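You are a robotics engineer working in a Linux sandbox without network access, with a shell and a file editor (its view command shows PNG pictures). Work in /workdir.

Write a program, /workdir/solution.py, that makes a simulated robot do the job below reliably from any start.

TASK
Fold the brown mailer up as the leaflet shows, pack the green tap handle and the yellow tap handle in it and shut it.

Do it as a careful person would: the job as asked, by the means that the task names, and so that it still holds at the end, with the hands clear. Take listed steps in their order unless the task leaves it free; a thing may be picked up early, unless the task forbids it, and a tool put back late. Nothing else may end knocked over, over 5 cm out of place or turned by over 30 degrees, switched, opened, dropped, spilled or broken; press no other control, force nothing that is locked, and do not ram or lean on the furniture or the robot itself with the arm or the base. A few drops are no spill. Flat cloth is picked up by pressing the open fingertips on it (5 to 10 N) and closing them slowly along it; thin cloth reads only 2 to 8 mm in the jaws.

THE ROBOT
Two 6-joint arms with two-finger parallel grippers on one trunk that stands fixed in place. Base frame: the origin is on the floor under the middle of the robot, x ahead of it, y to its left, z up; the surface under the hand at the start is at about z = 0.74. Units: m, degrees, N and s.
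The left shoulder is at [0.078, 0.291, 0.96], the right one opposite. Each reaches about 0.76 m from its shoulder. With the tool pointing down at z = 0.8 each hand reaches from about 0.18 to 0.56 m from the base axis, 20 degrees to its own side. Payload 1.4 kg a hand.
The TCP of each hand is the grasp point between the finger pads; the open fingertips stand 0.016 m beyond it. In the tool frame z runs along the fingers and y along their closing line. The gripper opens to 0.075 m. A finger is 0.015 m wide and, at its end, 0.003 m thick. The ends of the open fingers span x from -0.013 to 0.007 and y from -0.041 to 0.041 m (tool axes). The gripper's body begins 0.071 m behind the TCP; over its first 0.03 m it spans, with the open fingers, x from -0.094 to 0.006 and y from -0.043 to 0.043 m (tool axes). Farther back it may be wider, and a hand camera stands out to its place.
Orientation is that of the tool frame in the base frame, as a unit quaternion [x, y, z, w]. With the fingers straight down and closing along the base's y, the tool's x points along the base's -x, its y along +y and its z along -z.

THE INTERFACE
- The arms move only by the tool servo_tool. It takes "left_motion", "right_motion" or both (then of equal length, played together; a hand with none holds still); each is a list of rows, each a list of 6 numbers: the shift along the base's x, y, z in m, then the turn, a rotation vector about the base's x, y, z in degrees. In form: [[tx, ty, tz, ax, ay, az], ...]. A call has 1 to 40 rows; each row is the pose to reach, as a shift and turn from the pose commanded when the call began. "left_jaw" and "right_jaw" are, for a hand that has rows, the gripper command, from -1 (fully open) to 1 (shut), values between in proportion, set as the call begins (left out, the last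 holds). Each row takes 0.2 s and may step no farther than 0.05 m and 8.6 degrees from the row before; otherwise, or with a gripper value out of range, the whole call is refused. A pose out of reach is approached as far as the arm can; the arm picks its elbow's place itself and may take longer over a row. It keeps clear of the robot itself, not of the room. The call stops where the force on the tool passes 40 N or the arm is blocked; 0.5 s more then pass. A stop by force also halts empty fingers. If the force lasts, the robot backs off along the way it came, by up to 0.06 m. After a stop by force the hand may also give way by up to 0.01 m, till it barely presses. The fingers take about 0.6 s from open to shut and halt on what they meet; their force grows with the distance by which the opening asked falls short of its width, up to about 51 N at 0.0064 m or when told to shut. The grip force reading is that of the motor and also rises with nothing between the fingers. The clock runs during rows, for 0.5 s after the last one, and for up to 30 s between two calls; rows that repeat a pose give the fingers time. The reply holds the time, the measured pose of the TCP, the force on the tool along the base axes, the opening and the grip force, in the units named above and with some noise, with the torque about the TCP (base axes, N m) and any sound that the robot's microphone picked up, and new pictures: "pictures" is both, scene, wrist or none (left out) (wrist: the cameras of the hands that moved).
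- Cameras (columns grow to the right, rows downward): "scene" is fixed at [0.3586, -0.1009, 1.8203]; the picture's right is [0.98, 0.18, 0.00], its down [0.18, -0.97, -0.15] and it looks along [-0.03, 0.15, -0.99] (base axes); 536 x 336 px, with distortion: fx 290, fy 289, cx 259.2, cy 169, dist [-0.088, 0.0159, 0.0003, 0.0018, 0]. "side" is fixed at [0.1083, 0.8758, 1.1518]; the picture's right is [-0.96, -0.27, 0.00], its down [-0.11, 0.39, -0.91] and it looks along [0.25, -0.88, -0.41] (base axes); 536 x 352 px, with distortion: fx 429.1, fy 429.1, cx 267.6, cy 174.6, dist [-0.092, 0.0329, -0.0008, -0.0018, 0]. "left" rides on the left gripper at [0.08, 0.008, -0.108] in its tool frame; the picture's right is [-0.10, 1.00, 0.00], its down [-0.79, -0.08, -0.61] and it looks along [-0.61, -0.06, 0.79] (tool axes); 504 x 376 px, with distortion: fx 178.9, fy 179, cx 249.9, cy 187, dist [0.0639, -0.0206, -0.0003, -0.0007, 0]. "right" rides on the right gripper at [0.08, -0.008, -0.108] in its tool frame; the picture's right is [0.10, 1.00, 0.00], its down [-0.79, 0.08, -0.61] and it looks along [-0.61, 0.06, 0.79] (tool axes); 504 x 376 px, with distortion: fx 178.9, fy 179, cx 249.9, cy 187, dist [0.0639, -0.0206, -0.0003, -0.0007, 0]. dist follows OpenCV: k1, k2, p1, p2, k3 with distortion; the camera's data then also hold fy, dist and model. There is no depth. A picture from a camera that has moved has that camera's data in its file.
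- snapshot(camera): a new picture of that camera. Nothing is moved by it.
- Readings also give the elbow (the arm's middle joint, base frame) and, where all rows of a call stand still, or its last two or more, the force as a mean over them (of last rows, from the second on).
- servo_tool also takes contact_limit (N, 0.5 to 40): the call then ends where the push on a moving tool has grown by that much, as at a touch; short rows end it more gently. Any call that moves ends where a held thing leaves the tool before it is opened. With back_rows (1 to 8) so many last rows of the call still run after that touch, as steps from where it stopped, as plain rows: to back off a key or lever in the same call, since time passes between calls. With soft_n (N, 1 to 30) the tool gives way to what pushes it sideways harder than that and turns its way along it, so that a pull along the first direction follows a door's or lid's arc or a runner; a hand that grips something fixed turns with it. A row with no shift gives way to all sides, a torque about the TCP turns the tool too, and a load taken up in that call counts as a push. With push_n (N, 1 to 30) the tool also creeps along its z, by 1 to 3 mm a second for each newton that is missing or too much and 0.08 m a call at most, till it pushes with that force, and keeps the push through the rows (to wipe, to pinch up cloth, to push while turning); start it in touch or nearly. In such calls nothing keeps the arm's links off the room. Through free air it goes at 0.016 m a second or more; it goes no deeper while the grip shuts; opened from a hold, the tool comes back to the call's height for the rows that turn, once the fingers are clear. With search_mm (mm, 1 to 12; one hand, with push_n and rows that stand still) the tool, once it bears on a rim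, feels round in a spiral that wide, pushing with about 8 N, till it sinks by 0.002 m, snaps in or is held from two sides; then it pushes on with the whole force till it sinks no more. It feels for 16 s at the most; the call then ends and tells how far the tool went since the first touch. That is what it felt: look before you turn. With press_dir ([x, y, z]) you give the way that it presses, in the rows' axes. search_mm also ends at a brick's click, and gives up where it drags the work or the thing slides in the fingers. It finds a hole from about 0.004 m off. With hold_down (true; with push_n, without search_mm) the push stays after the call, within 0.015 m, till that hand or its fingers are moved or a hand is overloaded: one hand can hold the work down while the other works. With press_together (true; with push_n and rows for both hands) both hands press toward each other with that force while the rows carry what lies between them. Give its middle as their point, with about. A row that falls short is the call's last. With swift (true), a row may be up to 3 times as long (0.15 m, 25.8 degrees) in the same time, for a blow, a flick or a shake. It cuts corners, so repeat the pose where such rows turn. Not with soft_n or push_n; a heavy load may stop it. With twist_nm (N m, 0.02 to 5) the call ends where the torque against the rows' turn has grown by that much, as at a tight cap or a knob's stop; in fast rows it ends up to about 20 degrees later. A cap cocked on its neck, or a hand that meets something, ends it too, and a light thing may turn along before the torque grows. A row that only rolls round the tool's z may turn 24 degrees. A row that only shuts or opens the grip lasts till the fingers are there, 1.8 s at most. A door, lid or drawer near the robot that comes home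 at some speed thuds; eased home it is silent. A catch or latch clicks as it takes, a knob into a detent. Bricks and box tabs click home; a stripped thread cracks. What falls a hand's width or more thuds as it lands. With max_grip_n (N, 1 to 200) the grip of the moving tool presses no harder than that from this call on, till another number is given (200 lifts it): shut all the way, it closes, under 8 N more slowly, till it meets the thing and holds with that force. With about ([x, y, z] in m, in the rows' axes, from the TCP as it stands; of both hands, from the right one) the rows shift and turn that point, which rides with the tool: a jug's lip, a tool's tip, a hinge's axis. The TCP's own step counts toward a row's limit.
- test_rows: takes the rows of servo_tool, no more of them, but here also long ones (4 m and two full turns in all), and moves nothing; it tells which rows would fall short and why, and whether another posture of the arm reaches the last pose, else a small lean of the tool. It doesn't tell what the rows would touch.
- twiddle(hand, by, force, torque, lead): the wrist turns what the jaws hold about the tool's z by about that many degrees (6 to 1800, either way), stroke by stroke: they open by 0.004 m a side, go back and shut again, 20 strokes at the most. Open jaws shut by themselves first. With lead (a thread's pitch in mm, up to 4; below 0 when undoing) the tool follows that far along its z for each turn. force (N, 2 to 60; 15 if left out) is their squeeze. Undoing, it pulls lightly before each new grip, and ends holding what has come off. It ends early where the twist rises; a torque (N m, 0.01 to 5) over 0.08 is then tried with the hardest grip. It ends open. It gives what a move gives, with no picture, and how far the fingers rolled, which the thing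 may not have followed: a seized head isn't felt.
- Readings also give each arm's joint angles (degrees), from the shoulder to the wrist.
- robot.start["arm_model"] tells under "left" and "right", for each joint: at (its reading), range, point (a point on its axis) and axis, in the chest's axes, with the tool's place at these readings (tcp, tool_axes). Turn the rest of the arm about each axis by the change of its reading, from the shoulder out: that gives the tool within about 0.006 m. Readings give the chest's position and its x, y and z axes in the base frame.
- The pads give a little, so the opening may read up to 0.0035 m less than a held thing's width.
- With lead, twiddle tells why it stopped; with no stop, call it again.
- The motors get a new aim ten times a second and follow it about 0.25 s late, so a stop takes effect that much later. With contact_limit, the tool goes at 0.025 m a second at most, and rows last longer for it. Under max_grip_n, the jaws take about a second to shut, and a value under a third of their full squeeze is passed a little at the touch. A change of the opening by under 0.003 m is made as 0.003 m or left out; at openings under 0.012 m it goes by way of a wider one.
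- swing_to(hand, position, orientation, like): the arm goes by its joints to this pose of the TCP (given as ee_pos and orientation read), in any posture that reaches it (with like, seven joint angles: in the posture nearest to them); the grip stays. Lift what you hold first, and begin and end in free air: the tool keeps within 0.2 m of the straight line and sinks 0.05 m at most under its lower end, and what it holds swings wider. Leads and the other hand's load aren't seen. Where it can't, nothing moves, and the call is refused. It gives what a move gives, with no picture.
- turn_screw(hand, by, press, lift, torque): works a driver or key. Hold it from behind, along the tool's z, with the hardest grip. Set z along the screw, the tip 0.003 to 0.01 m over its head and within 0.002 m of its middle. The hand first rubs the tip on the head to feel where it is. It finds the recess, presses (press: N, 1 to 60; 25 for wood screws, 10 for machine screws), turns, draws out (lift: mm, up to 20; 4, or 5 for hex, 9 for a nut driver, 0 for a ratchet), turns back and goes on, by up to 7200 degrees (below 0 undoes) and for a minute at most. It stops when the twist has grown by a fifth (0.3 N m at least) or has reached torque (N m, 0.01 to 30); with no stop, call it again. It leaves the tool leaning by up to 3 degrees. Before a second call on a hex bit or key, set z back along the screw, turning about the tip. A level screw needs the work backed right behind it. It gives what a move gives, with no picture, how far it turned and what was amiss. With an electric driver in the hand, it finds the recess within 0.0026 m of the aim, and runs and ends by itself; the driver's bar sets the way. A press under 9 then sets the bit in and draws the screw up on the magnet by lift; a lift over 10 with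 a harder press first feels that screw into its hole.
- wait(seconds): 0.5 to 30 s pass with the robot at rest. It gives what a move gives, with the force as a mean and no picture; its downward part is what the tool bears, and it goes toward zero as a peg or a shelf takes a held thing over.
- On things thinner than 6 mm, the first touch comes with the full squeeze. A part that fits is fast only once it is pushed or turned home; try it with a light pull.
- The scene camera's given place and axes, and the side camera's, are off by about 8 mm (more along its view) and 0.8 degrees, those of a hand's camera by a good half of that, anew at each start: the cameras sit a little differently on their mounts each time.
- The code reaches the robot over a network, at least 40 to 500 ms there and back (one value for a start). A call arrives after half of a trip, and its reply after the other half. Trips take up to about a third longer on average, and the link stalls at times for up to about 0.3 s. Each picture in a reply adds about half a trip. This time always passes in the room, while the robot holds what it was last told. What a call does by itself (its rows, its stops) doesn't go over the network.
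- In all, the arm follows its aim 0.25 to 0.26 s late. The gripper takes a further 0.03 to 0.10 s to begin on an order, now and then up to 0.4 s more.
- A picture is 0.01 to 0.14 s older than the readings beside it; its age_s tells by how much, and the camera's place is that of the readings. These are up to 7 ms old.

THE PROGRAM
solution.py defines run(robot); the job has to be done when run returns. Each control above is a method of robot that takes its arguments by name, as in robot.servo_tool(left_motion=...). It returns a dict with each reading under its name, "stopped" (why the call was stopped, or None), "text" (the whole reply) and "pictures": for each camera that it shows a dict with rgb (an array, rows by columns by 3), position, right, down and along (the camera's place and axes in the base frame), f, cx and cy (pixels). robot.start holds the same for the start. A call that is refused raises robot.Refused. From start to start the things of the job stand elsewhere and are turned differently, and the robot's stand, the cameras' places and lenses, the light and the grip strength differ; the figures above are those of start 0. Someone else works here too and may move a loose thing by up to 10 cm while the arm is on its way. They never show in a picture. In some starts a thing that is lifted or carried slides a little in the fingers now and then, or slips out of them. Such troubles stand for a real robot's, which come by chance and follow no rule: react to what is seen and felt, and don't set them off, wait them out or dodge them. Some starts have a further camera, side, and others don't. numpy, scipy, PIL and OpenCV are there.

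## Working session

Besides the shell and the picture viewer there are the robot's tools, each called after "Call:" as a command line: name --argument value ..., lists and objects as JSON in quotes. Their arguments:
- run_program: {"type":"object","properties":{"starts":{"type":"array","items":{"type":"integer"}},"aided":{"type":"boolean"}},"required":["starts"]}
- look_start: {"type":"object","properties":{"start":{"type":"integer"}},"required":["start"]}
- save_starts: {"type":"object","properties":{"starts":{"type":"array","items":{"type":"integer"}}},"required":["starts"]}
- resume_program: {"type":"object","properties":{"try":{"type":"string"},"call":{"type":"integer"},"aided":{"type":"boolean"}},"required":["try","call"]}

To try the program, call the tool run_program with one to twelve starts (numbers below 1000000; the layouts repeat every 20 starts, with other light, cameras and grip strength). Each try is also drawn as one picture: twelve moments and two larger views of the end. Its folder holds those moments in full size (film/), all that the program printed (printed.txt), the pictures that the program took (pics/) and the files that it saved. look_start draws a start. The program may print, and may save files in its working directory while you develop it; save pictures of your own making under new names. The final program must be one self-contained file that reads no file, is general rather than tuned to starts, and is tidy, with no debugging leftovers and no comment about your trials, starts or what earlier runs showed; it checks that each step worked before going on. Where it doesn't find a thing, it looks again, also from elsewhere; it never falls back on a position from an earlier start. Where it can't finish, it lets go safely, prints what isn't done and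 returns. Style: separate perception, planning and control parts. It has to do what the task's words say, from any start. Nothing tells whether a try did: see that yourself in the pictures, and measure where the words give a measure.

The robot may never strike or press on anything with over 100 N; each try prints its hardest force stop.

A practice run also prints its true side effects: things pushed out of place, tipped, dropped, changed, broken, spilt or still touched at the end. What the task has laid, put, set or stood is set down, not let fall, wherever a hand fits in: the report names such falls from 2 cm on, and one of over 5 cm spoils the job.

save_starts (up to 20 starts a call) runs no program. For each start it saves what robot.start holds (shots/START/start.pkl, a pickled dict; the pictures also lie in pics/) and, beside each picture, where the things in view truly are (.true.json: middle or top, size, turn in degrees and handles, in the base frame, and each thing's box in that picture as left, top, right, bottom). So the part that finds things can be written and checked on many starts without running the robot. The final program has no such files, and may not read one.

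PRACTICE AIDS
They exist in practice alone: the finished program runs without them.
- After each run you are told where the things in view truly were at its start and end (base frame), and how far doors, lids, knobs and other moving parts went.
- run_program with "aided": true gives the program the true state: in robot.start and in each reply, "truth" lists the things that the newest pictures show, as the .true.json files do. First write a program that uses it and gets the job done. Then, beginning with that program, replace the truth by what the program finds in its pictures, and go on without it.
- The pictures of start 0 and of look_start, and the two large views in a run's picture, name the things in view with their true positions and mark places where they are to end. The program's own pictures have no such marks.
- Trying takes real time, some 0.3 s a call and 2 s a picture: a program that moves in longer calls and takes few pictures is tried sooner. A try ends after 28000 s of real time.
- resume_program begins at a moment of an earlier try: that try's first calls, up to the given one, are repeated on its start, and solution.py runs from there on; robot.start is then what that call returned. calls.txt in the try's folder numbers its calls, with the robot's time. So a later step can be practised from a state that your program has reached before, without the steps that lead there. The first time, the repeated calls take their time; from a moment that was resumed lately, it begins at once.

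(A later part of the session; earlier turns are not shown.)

```bash
cd /workdir; cat src/58_job.py
```

```text
class Job(Bench):
    """The steps of the job."""

    def find_things(self):
        self.rig.move({hand: [aside(hand)] for hand in HANDS}, jaws=dict.fromkeys(HANDS, JAW_SPAN), free=True)
        self.leaflet = None
        self.place = self.search("the mailer", HANDS, lambda view: find_blank(view, (400, 0, 0), (260, 300, 180)), 0.2)

        def leaflet(view):
            view.hide([carry(self.place, points) for points in PANEL_POINTS.values()], 2)
            return find_leaflet(view)

        self.leaflet = self.search("the leaflet", HANDS, leaflet, 0.4)
        for colour in HANDLES:
            place, fit = find_handle(self.look("scene"), colour)
            if fit > 0.25:
                self.handles[colour] = place

    def calibrate(self):
        """Measures the errors of the arms and the cameras by looking at the flat blank."""
        self.find_things()
        before = self.place
        middle = planar(np.clip(self.place[0, 3], 320, 400), np.clip(self.place[1, 3], -60, 60), 0)
        views = {hand: [] for hand in HANDS}
        for hand in HANDS:
            for look in CALIBRATION_LOOKS:
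                try:
                    self.travel(hand, middle @ MIRROR[hand] @ look @ MIRROR[hand])
                except Unreachable:
                    continue
                views[hand].append(self.rig.look(hand))
            self.step_aside(hand)
        scene = self.rig.look("scene")
        after = find_blank(scene, place_of(before), (120, 120, 30))[0]
        if np.linalg.norm((place_of(after) - place_of(before)) * [1, 1, 4]) > 20:
            raise Trouble("the mailer has been moved")
        offsets, mounts, self.place = calibrate_arms(self.rig.arms, views, self.place)
        for hand, arm in self.rig.arms.items():
            arm.chain, arm.mount = arm.nominal.corrected(offsets[hand]), mounts[hand]
        self.rig.scene = calibrate_fixed(scene, self.place)
        self.rig.calibrated = True
        correction = self.place @ inverse(after)
        self.leaflet = correction @ self.leaflet
        self.handles = {colour: correction @ place for colour, place in self.handles.items()}

    # ---- the handles ----

    def plan_carry(self, colour, goals):
        """A grasp, and the places by which the handle goes from where it lies to the end of one of the goals."""
        hand, place = HANDLES[colour], self.handles[colour]
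        router = self.router(hand, JAW_SPAN, carry(self.leaflet, LEAFLET_POINTS))
        for grasp in handle_grasps():
            for way in sorted((way for goal in goals for way in carrying(place, goal)), key=turning):
                tools = [shifted(place @ grasp, HOVER), place @ grasp] + [stop @ grasp for stop in way]
                if router.allows(self.rig.arms[hand].q, tools + [shifted(tools[-1], HOVER)]):
                    return grasp, way
        raise Trouble(f"the {colour} handle is out of reach")

    def pick(self, colour, goals):
        """Takes hold of a handle, after a last look at it from just above."""
        hand = HANDLES[colour]
        arm = self.rig.arms[hand]
        for _ in range(5):
            self.locate(colour)
            grasp, way = self.plan_carry(colour, goals)
            tool = self.handles[colour] @ grasp
            if row_count(arm.target, shifted(tool, HOVER), 20, 10) == 1:
                break
            self.travel(hand, shifted(tool, HOVER), JAW_SPAN)
        self.rig.move({hand: [shifted(tool, 28 * UP)]}, jaws={hand: JAW_SPAN}, free=True)
        self.rig.settle(hand)
        self.rig.move({hand: [tool]}, speed=8)
        self.pinch(hand, f"the {colour} handle", HANDLE_WIDTH - 7, HANDLE_WIDTH + 5)
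        return grasp, way

    def regauge(self, colour, grasp):
        """The grasp as the hand's camera shows it: a handle may slide in the fingers."""
        hand = HANDLES[colour]
        held = self.rig.arms[hand].pose @ inverse(grasp)
        view, lying = self.rig.look(hand), planar(*place_of(held))
        view.pose = lying @ inverse(held) @ view.pose
        place, fit = find_handle(view, colour, lying[:3, 3], 90)
        slid = place_of(inverse(lying) @ place)
        return shifted(grasp, (-slid[0], 0, 0)) if fit > 0.33 and abs(slid[2]) < 20 else grasp

    def move_handle(self, colour, goals, release):
        """Carries a handle low over the table, sets it down and lets go by opening the fingers so wide."""
        hand = HANDLES[colour]
        grasp, way = self.pick(colour, goals)
        self.laden.add(hand)
        for stops, speed in ((way[:1], 8), (way[1:12], 20), (way[12:-1], 20), (way[-2:-1], 8)):
            self.rig.move({hand: [stop @ grasp for stop in stops]}, speed=speed)
            if self.rig.arms[hand].opening < HANDLE_WIDTH / 2:
                raise Trouble(f"the {colour} handle has slipped out of the fingers")
            self.handles[colour] = planar(*place_of(stops[-1]))
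            grasp = self.regauge(colour, grasp)
        self.rig.settle(hand)
        self.rig.move({hand: [way[-1] @ grasp]}, speed=8)
        self.rig.grip(hand, release)
        self.laden.remove(hand)
        self.rig.move({hand: [shifted(way[-1] @ grasp, way[-1][:3, :3] @ HOVER)]}, speed=12)
        self.locate(colour)

    def parked(self, colour):
        return colour in self.handles and np.all(
            np.abs(carry(self.handles[colour], HANDLE_POINTS)[:, :2] - berths(HANDLES[colour])[0][-1][:2, 3]) < (110, 45))

    def packed(self, colour):
        return np.all(np.abs(carry(inverse(self.place) @ self.handles[colour], HANDLE_POINTS)[:, :2]) < (64, 100))

    def park_handles(self):
        """Lays the handles beside the room that the folding needs."""
        for colour, hand in HANDLES.items():
            if not self.parked(colour):
                self.move_handle(colour, berths(hand), JAW_SPAN)
                self.step_aside(hand)
            if not self.parked(colour):
                raise Trouble(f"the {colour} handle is not where it was to be laid")

    def pack_handles(self):
        for colour, hand in HANDLES.items():
            self.survey(hand)
            self.locate(colour)
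            if not self.packed(colour):
                self.step_aside(*HANDS)
                self.move_handle(colour, packings(hand, self.place), HANDLE_WIDTH + 7)
                self.survey(hand)
            if not self.packed(colour):
                raise Trouble(f"the {colour} handle is not in the box")

    # ---- moving the mailer ----

    def room_to_leaflet(self):
        """The least x of the leaflet's foot straight ahead of the robot."""
        foot = carry(self.leaflet, LEAFLET_POINTS[LEAFLET_POINTS[:, 2] == 0])
        return foot[np.argsort(np.abs(foot[:, 1]))[:20], 0].min()

    def slide(self, x, yaw, leeway):
        """Slides the mailer to straight ahead of the robot, with its lid pointing away, to within so many mm."""
        flat = self.folds["back"] < 10
        for _ in range(12):
            now = place_of(self.place)
            ahead = x if abs(now[2]) < 45 else max(x, self.room_to_leaflet() - BLANK_END - 35)
            goal = planar(ahead, 0 if flat else now[1], yaw)
            if np.linalg.norm((goal - self.place)[:2, 3] * [1, 0.5]) < leeway and abs(now[2] - yaw) < 0.28 * leeway:
                return
            paths, end = sliding(self.place, goal, flat)
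            for hand, path in paths.items():
                self.travel(hand, shifted(path[0].pose, 70 * UP), 0)
            self.rig.move({hand: [shifted(path[0].pose, 8 * UP)] for hand, path in paths.items()}, free=True)
            self.rig.settle(*HANDS)
            self.rig.move({hand: [path[0].pose, *path[:2]] for hand, path in paths.items()}, speed=4)
            self.rig.follow({hand: path[2:-1] + [Step(path[-2].pose, path[0].push)] * 4 for hand, path in paths.items()},
                            speed=15, most=3, rows=3, gain=(0.8, 0.8, 0))
            self.rig.move({hand: [path[-1], path[-1].pose, shifted(path[-1].pose, 70 * UP)]
                           for hand, path in paths.items()}, speed=12)
            self.place = end
            self.look_out("left")
            self.survey("right")
        raise Trouble("the mailer does not follow the fingertips")

    def square_blank(self, leeway=8):
        self.slide(np.clip(self.room_to_leaflet() - BLANK_END - 14, 312, 345), -2.5, leeway)

    def push_out(self, leeway=8):
        """With its lid raised, the mailer has room farther from the robot."""
        self.slide(min(self.room_to_leaflet() - 168, 426), 0, leeway)

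    # ---- folding ----

    def flick(self, hand, flap):
        """Bends a flat flap up by pushing on its edge with a fingertip, so that it stays a little raised."""
        def nail():
            return carry(self.local(hand, measured=True), (5, JAW_SPAN / 2, TIP_Z)) - [0, flap.edge, 0]

        self.approach(hand, flap.nail(20, 40), JAW_SPAN)
        self.go(hand, [flap.nail(8, 12)], free=True)
        self.rig.settle(hand)
        self.go(hand, [flap.nail(8, -2), flap.nail(8, -2, (0, 0, -2))], speed=3)
        bite, arc = flap.flick(nail()[2])
        self.go(hand, bite, speed=3)
        self.go(hand, arc, speed=3)
        _, beyond, z = nail()
        self.go(hand, [flap.nail(beyond + 3, z + 2), flap.nail(10, z + 8)], speed=8)

    def scoop(self, hand, flap, what):
        """Gets the lower finger under a raised flap and pinches it."""
        far, near, level, under = flap.scooping(*flap.rim(hand, self.folds))
        self.approach(hand, far, flap.opening)
        self.go(hand, [near], speed=15, free=True)
        self.rig.settle(hand)
        self.go(hand, [level], speed=4, free=True)
        self.rig.settle(hand)
        self.go(hand, [under, flap.grasp], speed=4)
        self.pinch(hand, what)

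    def crease_walls(self):
        """Swings the blank up by a wing, first at the front wall's crease and then at the back wall's."""
        worker, holder = "right", "left"
        self.square_blank(leeway=30)
        self.hold(holder, "lid")
        self.survey(worker)
        if self.folds["right wing"] < 10:
            self.flick(worker, WING)
            self.survey(worker, {"right wing": 22})
            self.require("right wing", 8)
        self.scoop(worker, WING, "a wing")
        self.survey(holder, {"right wing": 40})
        if self.folds["front"] < 12:
            self.hold(holder, "front wall")
            grasp = self.local(worker)
            self.go(worker, swinging(grasp, FRONT_X, range(5, 71, 5), 1.5) + swinging(grasp, FRONT_X, range(65, 29, -5)),
                    speed=12)
            self.let_go(holder)
            self.go(worker, swinging(grasp, FRONT_X, range(25, -1, -5)), speed=12)
            self.survey(holder, {"front": 28})
            self.require("front", 12)
        self.hold(holder, "floor's front")
        self.survey()
        grasp = self.local(worker)
        self.go(worker, swinging(grasp, BACK_X, range(5, 71, 5), 2.2) + swinging(grasp, BACK_X, range(65, 31, -5)),
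                speed=8)
        self.rig.grip(worker, 40)
        self.withdraw(worker, back=55)
        self.survey(worker, {"back": 27, "lid": 0, "right wing": 27})
        self.require("back", 12)

    def raise_back_wall(self):
        """Bends the back wall far over, so that it springs back to upright. The holder bends the lid away."""
        worker, holder = "right", "left"
        self.hold(holder, "floor's front")
        under, up, down, over, back = back_wall_moves(np.clip(self.folds["back"] + 0.65 * self.folds["lid"] - 2, 18, 30))
        self.approach(worker, under[0], 0)
        self.go(worker, under, speed=15)
        self.go(worker, up, speed=12)
        self.go(worker, down, speed=8)
        self.follow(worker, over)
        (out, _, spin), point, _, _ = HOLDS["floor's front"]
        for lean in (2, -12):
            self.go(holder, [touching((out, lean, spin), np.array([*point, CARD]), force=16)], spin=3)
        self.go(worker, back, speed=6)
        self.withdraw(worker, (15, 10, 0), (22, 80, 10), speed=10)
        self.look_out(holder)
        self.survey(worker, {"back": 78, "lid": -40})
        self.require("back", 62)

    def raise_front_wall(self):
        worker, holder = "right", "left"
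        self.push_out()
        self.hold(holder, "floor's back")
        self.survey(worker)
        behind, over, back = front_wall_moves(self.folds["front"])
        self.approach(worker, shifted(behind.pose, (0, 30, 70)), 0)
        self.go(worker, [behind], free=True)
        self.follow(worker, over)
        self.go(worker, back, speed=8)
        self.withdraw(worker, (0, 10, 50))
        self.look_out(holder)
        self.survey(worker, {"front": 78})
        self.require("front", 62)

    def fold_ears(self, wall):
        for worker in ("right", "left"):
            ear = f"{worker} {wall} ear"
            if self.folds[ear] < 70:
                self.look_out(worker)
                self.hold(OTHER[worker], "floor's side")
                self.survey(worker)
                behind, fold, back = ear_moves(wall, self.folds[wall])
                self.approach(worker, shifted(behind.pose, (0, 35, 10)), 0)
                self.rig.settle(worker)
                self.go(worker, [behind], speed=12, free=True)
                self.follow(worker, fold, speed=6, most=2, rows=3)
                self.go(worker, back, speed=8)
                self.withdraw(worker, (0, 50, 25))
                self.survey(worker, {ear: 87, wall: self.folds[wall] - 3})
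                self.require(ear, 70)

    def fold_back_ears(self):
        self.fold_ears("back")

    def fold_front_ears(self):
        self.push_out(leeway=30)
        self.fold_ears("front")

    def raise_side(self, hand):
        """Bends a side's outer wall up, so that it stays half raised."""
        top, outer = f"{hand} top", f"{hand} outer"
        if SIDE_FLAP.rim(hand, self.folds)[1] < 12:
            self.flick(hand, SIDE_FLAP)
            self.survey(hand, {top: 25, f"{hand} inner": 2})
            self.require(top, 8)
        self.scoop(hand, SIDE_FLAP, "a side wall")
        self.go(hand, SIDE_FLAP.raising(), speed=10)
        self.rig.grip(hand, 40)
        self.withdraw(hand, (0, 50, 0), back=45)
        self.survey(hand, {outer: 36, top: 27})
        self.require(outer, 25)

    def press_ears(self, hand):
        """Presses on the ears on the hand's side and draws them together, which sets the front and back walls upright."""
        walls = np.array([self.folds["front"], self.folds["back"]])
        opening, above = on_ears(*walls, clear=60)
        self.approach(hand, above, opening)
        self.go(hand, [on_ears(*walls, clear=12)[1]], free=True)
        self.rig.settle(hand)
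        self.go(hand, [on_ears(*walls, 2)[1], on_ears(*walls, 10)[1]], speed=3)
        self.holds[hand] = "ears"
        for share, inset in ((0.25, 0), (0.5, 1), (0.75, 2), (1, 3)):
            opening, step = on_ears(*(walls + share * (90 - walls)), 15, inset=inset)
            self.go(hand, [step], opening, speed=3)
        for inset in (6, 9, None):
            self.survey(None, {"front": 87, "back": 87})
            walls = self.folds["front"], self.folds["back"]
            if inset is None or min(walls) > 86 or max(walls) > 90.3:
                break
            opening, step = on_ears(90, 90, 15, inset=inset)
            self.go(hand, [step], opening, speed=3)
        self.require("front", 83)
        self.require("back", 83)

    def roll_side(self, hand):
        """Pushes the outer wall up, rolls the inner wall over the ears and presses its tab home."""
        arm, clicks = self.rig.arms[hand], self.rig.clicks
        behind = SIDE_FLAP.behind(35, clear=6)
        self.approach(hand, shifted(behind.pose, (0, 50, 10)), 0)
        self.rig.settle(hand)
        self.go(hand, [behind] + [SIDE_FLAP.behind(angle, 2) for angle in range(44, 93, 8)], speed=8)
        for opening, step in SIDE_FLAP.rolling():
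            self.go(hand, [step], opening, speed=6)
        for _ in range(4):
            self.go(hand, [SIDE_FLAP.astride(10, 28)], 0, speed=6, max_grip_n=200)
            self.rig.grip(hand, 0)
            if arm.opening < 10:
                tool = self.local(hand, measured=True)
                self.go(hand, [tool, Step(tool, -14 * UP)])
                self.rig.grip(hand, 0, max_grip_n=6)
                self.go(hand, [Step(tool, -14 * UP)])
                self.go(hand, [self.local(hand, measured=True)])
            if self.rig.clicks > clicks:
                break
            self.rig.grip(hand, arm.opening + 5)
        else:
            raise Trouble(f"the tab of the {hand} wall does not click home")
        self.rig.grip(hand, 0, max_grip_n=200)
        self.go(hand, [Step(self.local(hand), -10 * UP)])
        self.holds[hand] = "side wall"
        self.locked |= {name for name in BOX if name.startswith((hand, *(("front", "back") if self.locked else ())))}
        self.folds.update({name: BOX[name] for name in self.locked})

    def roll_first_side(self):
        worker, holder = "left", "right"
        if self.folds["left outer"] < 25:
            self.hold(holder, "floor's side")
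            self.raise_side(worker)
        self.look_out(worker)
        self.survey(holder)
        self.press_ears(holder)
        self.roll_side(worker)
        self.let_go(holder)

    def roll_second_side(self):
        worker, holder = "right", "left"
        self.hold_wall(holder, "side wall")
        self.survey(worker)
        if self.folds["right outer"] < 25:
            self.raise_side(worker)
        self.roll_side(worker)
        self.let_go(worker)
        self.look_out(holder)

    # ---- shutting ----

    def lead_box(self, hand, place=None):
        """Slides the box by its near wall, by default to where the other arm reaches the lid best."""
        self.hold_wall(hand, "near wall")
        grip = WALL_GRIPS["near wall"][0]
        self.go(hand, [self.local(hand)])
        self.place = planar(376, -4 * SIDE[hand], SIDE[hand]) if place is None else place
        self.follow(hand, [shifted(grip, UP)] * 3, speed=8, most=3)
        self.go(hand, [Step(grip, -10 * UP)])

    def fold_tuck(self):
        worker, holder = "left", "right"
        self.look_out(worker)
        self.survey(holder)
        self.lead_box(holder)
        self.survey(worker)
        hook, grasp, fold = tuck_moves(self.folds["lid"])
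        self.approach(worker, shifted(hook[0], (-5, 55, 15)), 50)
        self.rig.settle(worker)
        self.go(worker, hook, speed=10)
        self.go(worker, [grasp], 0, speed=10)
        self.pinch(worker, "the tuck flap")
        self.go(worker, fold, speed=10)
        self.rig.grip(worker, 40)
        self.withdraw(worker, back=60)
        self.survey(worker, {"lid": -14, "tuck": 52})
        self.require("tuck", 35)

    def fold_wing(self, hand):
        """Pushes a wing round and squeezes it flat on the lid, so that it springs back to a right angle."""
        lid = self.folds["lid"]
        self.approach(hand, drawn_back(behind_wing(lid, 0, clear=14).pose, 38), WING_OPENING)
        self.rig.settle(hand)
        self.go(hand, [behind_wing(lid, 0, clear=14), behind_wing(lid, 0)], speed=10)
        for angle in (30, 60, 90, 120, 145):
            self.follow(hand, [behind_wing(lid, a, min(1 + a / 45, 3.2)) for a in (angle - 20, angle - 10, angle)], most=3)
        for opening, depth in ((34, 8), (18, 4), (0, 3)):
            self.go(hand, [round_wing(lid, depth)], opening, speed=6)
        self.pinch(hand, "a folded wing", 4.0, 9.0)
        self.go(hand, [behind_wing(lid, 140)], WING_OPENING, speed=8)
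        self.go(hand, [behind_wing(lid, angle, clear=3) for angle in range(130, 69, -10)], speed=10)
        self.withdraw(hand, back=40)
        self.survey(hand, {f"{hand} wing": 100, "lid": lid - 2})
        self.require(f"{hand} wing", 86)

    def fold_wings(self):
        for worker in HANDS:
            holder = OTHER[worker]
            if self.folds[f"{worker} wing"] < 86:
                if holder not in self.holds:
                    self.survey(worker)
                    self.lead_box(holder)
                    self.survey()
                self.fold_wing(worker)
        self.lead_box("left", planar(362, 0, 0))
        self.let_go("left")

    def shut_lid(self):
        """One hand backs the box while the other leads the tuck flap in behind the front wall."""
        worker, holder = "right", "left"
        self.survey(worker)
        self.approach(holder, shifted(backstop(clear=16).pose, (0, 60, 10)), 0)
        self.go(holder, [backstop(clear=12)], speed=15)
        self.rig.settle(holder)
        self.go(holder, [backstop(clear=-5)], speed=4)
        self.survey()
        stop, rest = self.local(holder), (self.folds["lid"], self.folds["tuck"])
        self.approach(worker, on_flap(*rest, clear=28), 60)
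        self.go(worker, [on_flap(*rest, clear=10)], speed=12, free=True, max_grip_n=9)
        self.rig.settle(worker)
        self.follow(worker, [on_flap(*key) for key in between([(*rest, 0.3), (46, rest[1] + 17, 1.2)], 6)],
                    speed=6, most=2, rows=3)
        self.survey(None, {"lid": 44, "tuck": 63})
        self.require("lid", 34, 60)
        for key in CLASP_KEYS:
            opening, step = clasping(*key)
            paths = {worker: [self.world(worker, step)],
                     holder: [self.world(holder, Step(stop, (-max(step.push[0] - 1, 0), 0, 0)))]}
            self.rig.move(paths, speed=5, jaws={worker: opening})
            self.rig.follow({hand: path * 2 for hand, path in paths.items()}, most=3, rows=1)
        self.survey(None, {"lid": 49, "tuck": 110})
        self.require("tuck", 95)
        self.follow(worker, [Step(clasping(angle, *key[1:])[1].pose, (2, 0, -3.5))
                             for angle in (51, 53, 55, 55, 57, 59, 59, 61, 63, 64, 64, 64)], most=4)
        self.survey(None, {"lid": 63, "tuck": 111})
        self.require("tuck", 95)
        self.go(holder, [stop])
        for key in PRESS_KEYS:
            self.go(worker, [on_lid(*key)], key[3], speed=4)
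        self.withdraw(worker, (0, 0, 80), speed=8)
        self.rig.grip(worker, JAW_SPAN, max_grip_n=200)
        self.withdraw(holder, (15, 10, 0), (15, 70, 20))
        self.survey(worker, {"lid": 90, "tuck": 88})
        self.require("lid", 84)
        self.step_aside(*HANDS)


STEPS = [("find the things and calibrate the arms", Job.calibrate),
         ("lay the handles aside", Job.park_handles), ("square the blank up", Job.square_blank),
         ("crease the front and back walls", Job.crease_walls), ("raise the back wall", Job.raise_back_wall),
         ("fold its ears in", Job.fold_back_ears), ("raise the front wall", Job.raise_front_wall),
         ("fold its ears in", Job.fold_front_ears),
         ("roll the left wall in", Job.roll_first_side), ("roll the right wall in", Job.roll_second_side),
         ("pack the handles", Job.pack_handles), ("fold the tuck flap", Job.fold_tuck),
         ("fold the wings", Job.fold_wings), ("shut the lid", Job.shut_lid)]

TRIES = 6


def persist(job, what, step):
    """Does a step. After a mishap the hands let go, and it is taken up again from what the pictures show."""
    for attempt in range(1, TRIES + 1):
        try:
            if attempt > 1 and job.rig.calibrated:
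                job.take_stock()
            step(job)
            return True
        except (Trouble, job.rig.robot.Refused) as trouble:
            print(f"Try {attempt} to {what}: {trouble}.")
            with suppress(Trouble, job.rig.robot.Refused):
                job.release()
    return False


def run(robot):
    job = Job(Rig(robot))
    for number, (what, step) in enumerate(STEPS):
        if not persist(job, what, step):
            print("Not done: " + "; ".join(what for what, _ in STEPS[number:]) + ".")
            return
    print("The mailer is folded, packed and shut.")
```

```bash
cd /workdir; cat src/50_control.py src/55_bench.py
```

```text
# ======================================================================================
# Control
# ======================================================================================

FRICTION_LAG = np.array([0.48, 0.5, 0.6, 0.85, 0.85, 0.85])
LAG_PER_TORQUE = np.array([0.1, 0.125, 0.09, 0.25, 1.2, 0.0]) / 1000
UNBORNE_WEIGHT = 0.03
JOINT_STIFFNESS = np.array([70.0, 70.0, 70.0, 20.0, 20.0, 10.0]) * 1000
ROW_SHIFT, ROW_TURN, MOST_ROWS = 48.0, 8.3, 40


def read_pose(reply, hand):
    x, y, z, w = unit(reply[f"{hand}_orientation"])
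    v = np.array([x, y, z])
    matrix = (w * w - v @ v) * np.eye(3) + 2 * np.outer(v, v) + 2 * w * np.cross(np.eye(3), v)
    return pose(matrix, np.array(reply[f"{hand}_ee_pos"]) * 1000)


class Arm:
    """One arm: its readings, its errors as far as they are known, and what it was last told."""

    def __init__(self, name, start):
        self.name = name
        chest = pose(np.array(start["chest axes"]).T, np.array(start["chest position"]) * 1000)
        self.chain = self.nominal = Chain(start["arm_model"][name], chest)
        self.mount = self.given_mount = inverse(read_pose(start, name)) @ camera_pose(start["pictures"][name])
        self.lags = np.array([FRICTION_LAG, FRICTION_LAG])
        self.read(start)
        self.give_in()

    def read(self, reply):
        coarse = np.array(reply[f"{self.name}_joint angles"])[JOINTS]
        fine = self.nominal.solve(read_pose(reply, self.name), coarse)
        self.q = coarse if fine is None or np.abs(fine - coarse).max() > 1 else fine
        self.opening = reply[f"{self.name}_gripper_width"] * 1000
        self.force = np.array(reply[f"{self.name}_wrist_force"])

    def give_in(self):
        """The robot has taken the measured pose as its command."""
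        self.aim, self.goal, self.push = self.q.copy(), self.q.copy(), np.zeros(3)

    @property
    def pose(self):
        return self.chain.forward(self.q)

    @property
    def target(self):
        return self.chain.forward(self.goal)

    @property
    def parts(self):
        return arm_parts(self.chain, self.q, self.opening)

    @property
    def miss(self):
        """From where the fingertips are to where they are meant to be."""
        return carry(self.target, TIP) - carry(self.pose, TIP)

    def trace(self, steps):
        """Joint readings that put the true tool at each step's pose."""
        goals = [self.goal]
        for step in steps:
            goals.append(self.chain.reach(step.pose, goals[-1], LEEWAY))
            if goals[-1] is None:
                raise Unreachable(f"the {self.name} arm cannot reach a pose that it needs")
        return np.array(goals[1:])

    def bend(self, q, push):
        """How far the soft joints must be commanded beyond their place to push with this force,
        and by how much more their friction then makes them trail."""
        torque, weight = self.chain.jacobian(q, TIP)[1][:3].T @ push, self.chain.weight(q)
        return (np.degrees((torque - UNBORNE_WEIGHT * weight) / JOINT_STIFFNESS),
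                LAG_PER_TORQUE * np.abs(torque - weight))

    def push_for(self, shift):
        """The force with which the soft joints resist this shift of the fingertips."""
        jacobian = self.chain.jacobian(self.q, TIP)[1][:3]
        return np.linalg.solve(jacobian / JOINT_STIFFNESS @ jacobian.T, shift)

    def lead(self, goals, steps, linger):
        """Commands for the rows: ahead of the goal by the friction's lag while a joint moves."""
        aims, bend = [], self.bend(self.goal, self.push)[0]
        was = self.goal if np.any(self.push) else self.q
        for goal, step in zip(goals, steps):
            before, (bend, lag) = bend, self.bend(goal, step.push)
            way = np.clip((goal - was) / 0.04 + np.clip((bend - before) / 0.1, -1, 1), -1, 1)
            aims.append(goal + bend + way * (lag + np.where(way > 0, *self.lags)))
            was = goal
        aims += [aims[-1]] * linger + [was + bend]
        limits = self.chain.limits
        return np.clip([self.kept_off(aim) for aim in aims], limits[:, 0] + 0.3, limits[:, 1] - 0.3), way

    def kept_off(self, aim):
        """The command, moved ahead if it lies in the space that the robot keeps free before its trunk."""
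        short = 4.0 - trunk_gap(self.nominal, aim)
        moved = self.nominal.solve(shifted(self.nominal.forward(aim), (short, 0, 0)), aim) if short > 0 else None
        return aim if moved is None else moved

    def learn(self, way):
        """After a move through free air, what is left of each joint's error is a lag misjudged."""
        for j in np.flatnonzero(np.abs(way) == 1):
            row = 0 if way[j] > 0 else 1
            self.lags[row, j] += 0.5 * np.clip((self.goal[j] - self.q[j]) * way[j], -0.4, 0.4)


class Rig:
    """Both arms and the cameras."""

    def __init__(self, robot):
        self.robot = robot
        self.reply = robot.start
        self.clicks = 0
        self.adrift = set()
        self.calibrated = False
        self.scene = camera_pose(robot.start["pictures"]["scene"])
        self.casts = {camera: colour_cast(picture["rgb"]) for camera, picture in robot.start["pictures"].items()}
        self.arms = {hand: Arm(hand, robot.start) for hand in HANDS}

    def call(self, control, **arguments):
        self.reply = getattr(self.robot, control)(**arguments)
        self.clicks += "click" in self.reply["text"]
        for arm in self.arms.values():
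            arm.read(self.reply)
        return self.reply

    def look(self, camera):
        """A new picture, with what the arms cover left out of account."""
        view = View(camera, self.robot.snapshot(camera=camera)["pictures"][camera], self.casts[camera])
        if camera in self.arms:
            arm = self.arms[camera]
            view.joints = arm.nominal.solve(view.given @ inverse(arm.given_mount), arm.q)
            view.opening, view.pose = arm.opening, arm.chain.forward(view.joints) @ arm.mount
        else:
            view.pose = self.scene
        view.hide([part for arm in self.arms.values() for part in arm.parts])
        return view

    def move(self, paths, speed=30.0, spin=6.0, jaws=None, linger=1, free=False, **options):
        """Takes the hands along their paths of steps together; speed and spin are for one row."""
        steps = {hand: subdivide(Step(self.arms[hand].target, self.arms[hand].push), path, speed, spin)
                 for hand, path in paths.items()}
        count = max(map(len, steps.values()))
        aims, goals, ways = {}, {}, {}
        for hand, own in steps.items():
            arm = self.arms[hand]
            goals[hand] = arm.trace(own)
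            aims[hand], ways[hand] = arm.lead(goals[hand], own, linger + count - len(own))
        for hand, opening in (jaws or {}).items():
            options[f"{hand}_jaw"] = float(np.clip(1 - 2 * opening / JAW_SPAN, -1, 1))
        self.play(aims, options)
        for hand, own in steps.items():
            arm = self.arms[hand]
            arm.goal, arm.push = goals[hand][-1], own[-1].push
            if free:
                arm.learn(ways[hand])

    def paced(self, rows):
        """The rows, with more between them wherever one step would be too long."""
        last, out = {hand: self.arms[hand].aim for hand in rows[0]}, []
        for row in rows:
            parts = max(row_count(*map(self.arms[hand].nominal.forward, (last[hand], row[hand])),
                                  ROW_SHIFT, ROW_TURN, (0, 0, 0)) for hand in row)
            out += [{hand: last[hand] + (row[hand] - last[hand]) * (k + 1) / parts for hand in row}
                    for k in range(parts)]
            last = row
        return out

    def play(self, aims, options):
        """Sends joint commands as rows. A stop because card has slid off the fingers is no trouble."""
        rows = [dict(zip(aims, row)) for row in zip(*aims.values())]
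        while rows:
            rows = self.paced(rows)
            chunk, rows = rows[:MOST_ROWS], rows[MOST_ROWS:]
            for hand in chunk[0]:
                arm = self.arms[hand]
                origin = arm.nominal.forward(arm.aim)
                options[f"{hand}_motion"] = [
                    [*(t[:3, 3] - origin[:3, 3]) / 1000, *rotation_vector(t[:3, :3] @ origin[:3, :3].T)]
                    for t in (arm.nominal.forward(row[hand]) for row in chunk)]
                arm.aim = chunk[-1][hand]
            reply = self.call("servo_tool", **options)
            if "left the tool" in (reply["stopped"] or ""):
                held = {hand: arm.aim for hand, arm in self.arms.items()}
                rows = [{**held, **row} for row in chunk[int(re.search(r"row (\d+)", reply["stopped"])[1]) - 1:] + rows]
                for arm in self.arms.values():
                    arm.aim = arm.q.copy()
            elif reply["stopped"] or "out of reach" in reply["text"]:
                for hand in HANDS if reply["stopped"] else chunk[0]:
                    self.arms[hand].give_in()
                    self.adrift.add(hand)
                raise Trouble(f"a move ended early: {reply['stopped'] or 'out of reach'}")

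    def anchor(self, hand):
        """After a move that ended early, makes sure of a free hand's command by giving it anew."""
        if hand in self.adrift:
            arm = self.arms[hand]
            arm.give_in()
            self.call("swing_to", hand=hand, position=self.reply[f"{hand}_ee_pos"],
                      orientation=self.reply[f"{hand}_orientation"], like=self.reply[f"{hand}_joint angles"])
            self.adrift.remove(hand)

    def follow(self, paths, speed=5.0, most=8.0, rows=2, gain=(0.8, 0.8, 0.8)):
        """Takes hands along paths against a load, pushing harder, up to a limit, wherever they fall behind."""
        steps = {hand: subdivide(Step(self.arms[hand].target, self.arms[hand].push), path, speed, 6.0)
                 for hand, path in paths.items()}
        extra = {hand: np.zeros(3) for hand in paths}
        for first in range(0, max(map(len, steps.values())), rows):
            self.move({hand: [Step(step.pose, step.push + extra[hand]) for step in own[first:first + rows]]
                       for hand, own in steps.items() if first < len(own)})
            for hand in paths:
                extra[hand] += gain * self.arms[hand].push_for(self.arms[hand].miss * np.sign(gain))
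                extra[hand] *= min(1.0, most / (np.linalg.norm(extra[hand]) + 1e-9))

    def settle(self, *hands, within=0.7):
        """Nudges hands that are in free air until they are where they are meant to be."""
        for _ in range(3):
            off = [hand for hand in hands if np.linalg.norm(self.arms[hand].miss) > within]
            if not off:
                return
            self.move({hand: [Step(self.arms[hand].target)] for hand in off}, linger=2, free=True)

    def grip(self, hand, opening, **options):
        """Opens or shuts the fingers while the arm holds still."""
        self.call("servo_tool", **{f"{hand}_motion": [[0.0] * 6] * 2,
                                   f"{hand}_jaw": float(np.clip(1 - 2 * opening / JAW_SPAN, -1, 1))}, **options)


class Bench:
    """The hands at the table: what is known of the things on it, and moves in the mailer's frame."""

    def __init__(self, rig):
        self.rig = rig
        self.place = self.leaflet = None
        self.folds = {name: 0.0 for name in PANELS if name != "floor"}
        self.locked = set()
        self.handles = {}
        self.holds = {}
        self.laden = set()

    def world(self, hand, step):
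        step, frame = as_step(step), self.place @ MIRROR[hand]
        return Step(frame @ step.pose @ MIRROR[hand], frame[:3, :3] @ step.push)

    def local(self, hand, measured=False):
        """Where a hand is meant to be, or is, in the frame of its moves."""
        arm = self.rig.arms[hand]
        return MIRROR[hand] @ inverse(self.place) @ (arm.pose if measured else arm.target) @ MIRROR[hand]

    def go(self, hand, path, opening=None, **options):
        self.rig.move({hand: [self.world(hand, step) for step in path]},
                      jaws=None if opening is None else {hand: opening}, **options)

    def follow(self, hand, path, **options):
        self.rig.follow({hand: [self.world(hand, step) for step in path]}, **options)

    def withdraw(self, hand, *shifts, back=0.0, speed=15.0):
        """Stops pushing, draws the tool back along its fingers and then shifts it."""
        tool = self.local(hand)
        self.go(hand, [tool, drawn_back(tool, back)] + [shifted(drawn_back(tool, back), s) for s in shifts], speed=speed)

    def obstacles(self):
        things = [(self.place, mailer_points(self.folds)), (self.leaflet, LEAFLET_POINTS), (np.eye(4), [UP])]
        things += [(place, HANDLE_POINTS) for place in self.handles.values()]
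        return np.vstack([carry(place, points) for place, points in things if place is not None])

    def router(self, hand, opening, things):
        arm = self.rig.arms[hand]
        return Router(arm.chain, SIDE[hand], max(arm.opening, opening), things,
                      np.vstack(self.rig.arms[OTHER[hand]].parts))

    def travel(self, hand, tool, opening=None):
        """Takes a hand through free air to a pose in the base frame."""
        self.let_go(hand)
        arm = self.rig.arms[hand]
        if opening in (None, JAW_SPAN) and arm.opening > 70 and row_count(arm.target, tool, 10, 3) == 1:
            return
        path = self.router(hand, opening or 0.0, self.obstacles()).plan(arm.goal, tool)
        self.rig.move({hand: path}, speed=40, spin=8, jaws=None if opening is None else {hand: opening}, free=True)

    def approach(self, hand, step, opening=None):
        self.travel(hand, self.world(hand, step).pose, opening)

    def step_aside(self, *hands):
        for hand in hands:
            self.travel(hand, aside(hand), JAW_SPAN)

    def look(self, camera):
        """A picture, with the arms and the leaflet left out of account."""
        view = self.rig.look(camera)
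        if self.leaflet is not None:
            view.hide([carry(self.leaflet, LEAFLET_POINTS)], 6)
        return view

    def search(self, what, hands, finder, least):
        """What a finder makes out with this least fit, in pictures from more and more places."""
        place, fit = finder(self.look("scene"))
        for hand in hands:
            for viewpoint in searching(hand):
                if fit < least:
                    self.travel(hand, viewpoint, JAW_SPAN)
                    place, fit = finder(self.look(hand))
        if fit < least:
            raise Trouble(f"{what} is nowhere to be seen")
        return place

    def locate(self, colour):
        """Finds a handle, first with its own hand's camera near where it was and then anywhere."""
        hand, fit = HANDLES[colour], 0.0
        if colour in self.handles:
            place, fit = find_handle(self.look(hand), colour, self.handles[colour][:3, 3])
        if fit < 0.33:
            place = self.search(f"the {colour} handle", [hand], lambda view: find_handle(view, colour), 0.33)
        self.handles[colour] = place

    def look_out(self, hand):
        self.travel(hand, lookout(hand, self.place), JAW_SPAN)

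    def measure(self, views, doubtful):
        place, folds, fit = track(views, self.place, self.folds, doubtful, self.locked)
        if fit < 50:
            raise Trouble("the pictures do not show the mailer as it should be")
        self.place, self.folds = place, folds

    def survey(self, looker=None, expected=None):
        """Measures the mailer's place and folds anew. A free hand may go to where it sees it well."""
        self.folds.update(expected or {})
        if looker:
            self.look_out(looker)
        self.measure([self.rig.look(camera) for camera in ("scene", *HANDS)], list(expected or {}))

    def take_stock(self):
        """Measures the mailer with all of its folds in doubt."""
        self.look_out("left")
        self.survey("right", self.folds)

    def hold(self, hand, spot):
        """Presses the mailer on the table with a hand's fingertips."""
        if self.holds.get(hand) == spot:
            return
        lean, point, force, opening = HOLDS[spot]
        point = np.array([*point, CARD])
        self.approach(hand, touching(lean, point, clear=70), opening)
        self.go(hand, [touching(lean, point, clear=9)], free=True)
        self.rig.settle(hand)
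        self.go(hand, [touching(lean, point), touching(lean, point, force=force)], speed=3)
        self.holds[hand] = spot

    def hold_wall(self, hand, wall):
        """Pinches a wall of the box and presses it on the table."""
        if self.holds.get(hand) == wall:
            return
        grip, thickest = WALL_GRIPS[wall]
        self.approach(hand, shifted(grip, (0, 0, 48)), 36)
        self.rig.settle(hand)
        self.go(hand, [grip], speed=10)
        self.pinch(hand, f"the {wall}", 1.0, thickest)
        self.go(hand, [Step(grip, -10 * UP)])
        self.holds[hand] = wall

    def let_go(self, hand):
        spot = self.holds.pop(hand, None)
        if spot in WALL_GRIPS:
            self.go(hand, [self.local(hand)])
            self.rig.grip(hand, 30)
        if spot:
            self.withdraw(hand, (0, 0, 65))

    def pinch(self, hand, what, thinnest=1.0, thickest=4.5):
        self.rig.grip(hand, 0)
        if not thinnest < self.rig.arms[hand].opening < thickest:
            raise Trouble(f"the {hand} fingers did not get hold of {what}")

    def require(self, fold, low, high=180.0):
        if not low < self.folds[fold] < high:
            raise Trouble(f"the crease of the {fold} stands at {self.folds[fold]:.0f} degrees")

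    def release(self):
        """Gets both hands off whatever they are at."""
        for hand in sorted(HANDS, key=self.holds.__contains__):
            arm = self.rig.arms[hand]
            if hand in self.holds:
                self.let_go(hand)
            elif arm.pose[2, 3] < TABLE_Z + 190:
                self.rig.move({hand: [arm.pose]})
                if hand in self.laden and arm.opening > HANDLE_WIDTH / 2:
                    self.rig.move({hand: [shifted(arm.pose, (TABLE_Z + 5 - carry(arm.pose, TIP)[2]) * UP)]}, speed=8)
                self.laden.discard(hand)
                self.rig.grip(hand, arm.opening + 20 * (arm.opening > 1), max_grip_n=200)
                self.rig.move({hand: [drawn_back(arm.target, 60)]}, speed=10)
            self.rig.anchor(hand)
        self.step_aside(*HANDS)
```

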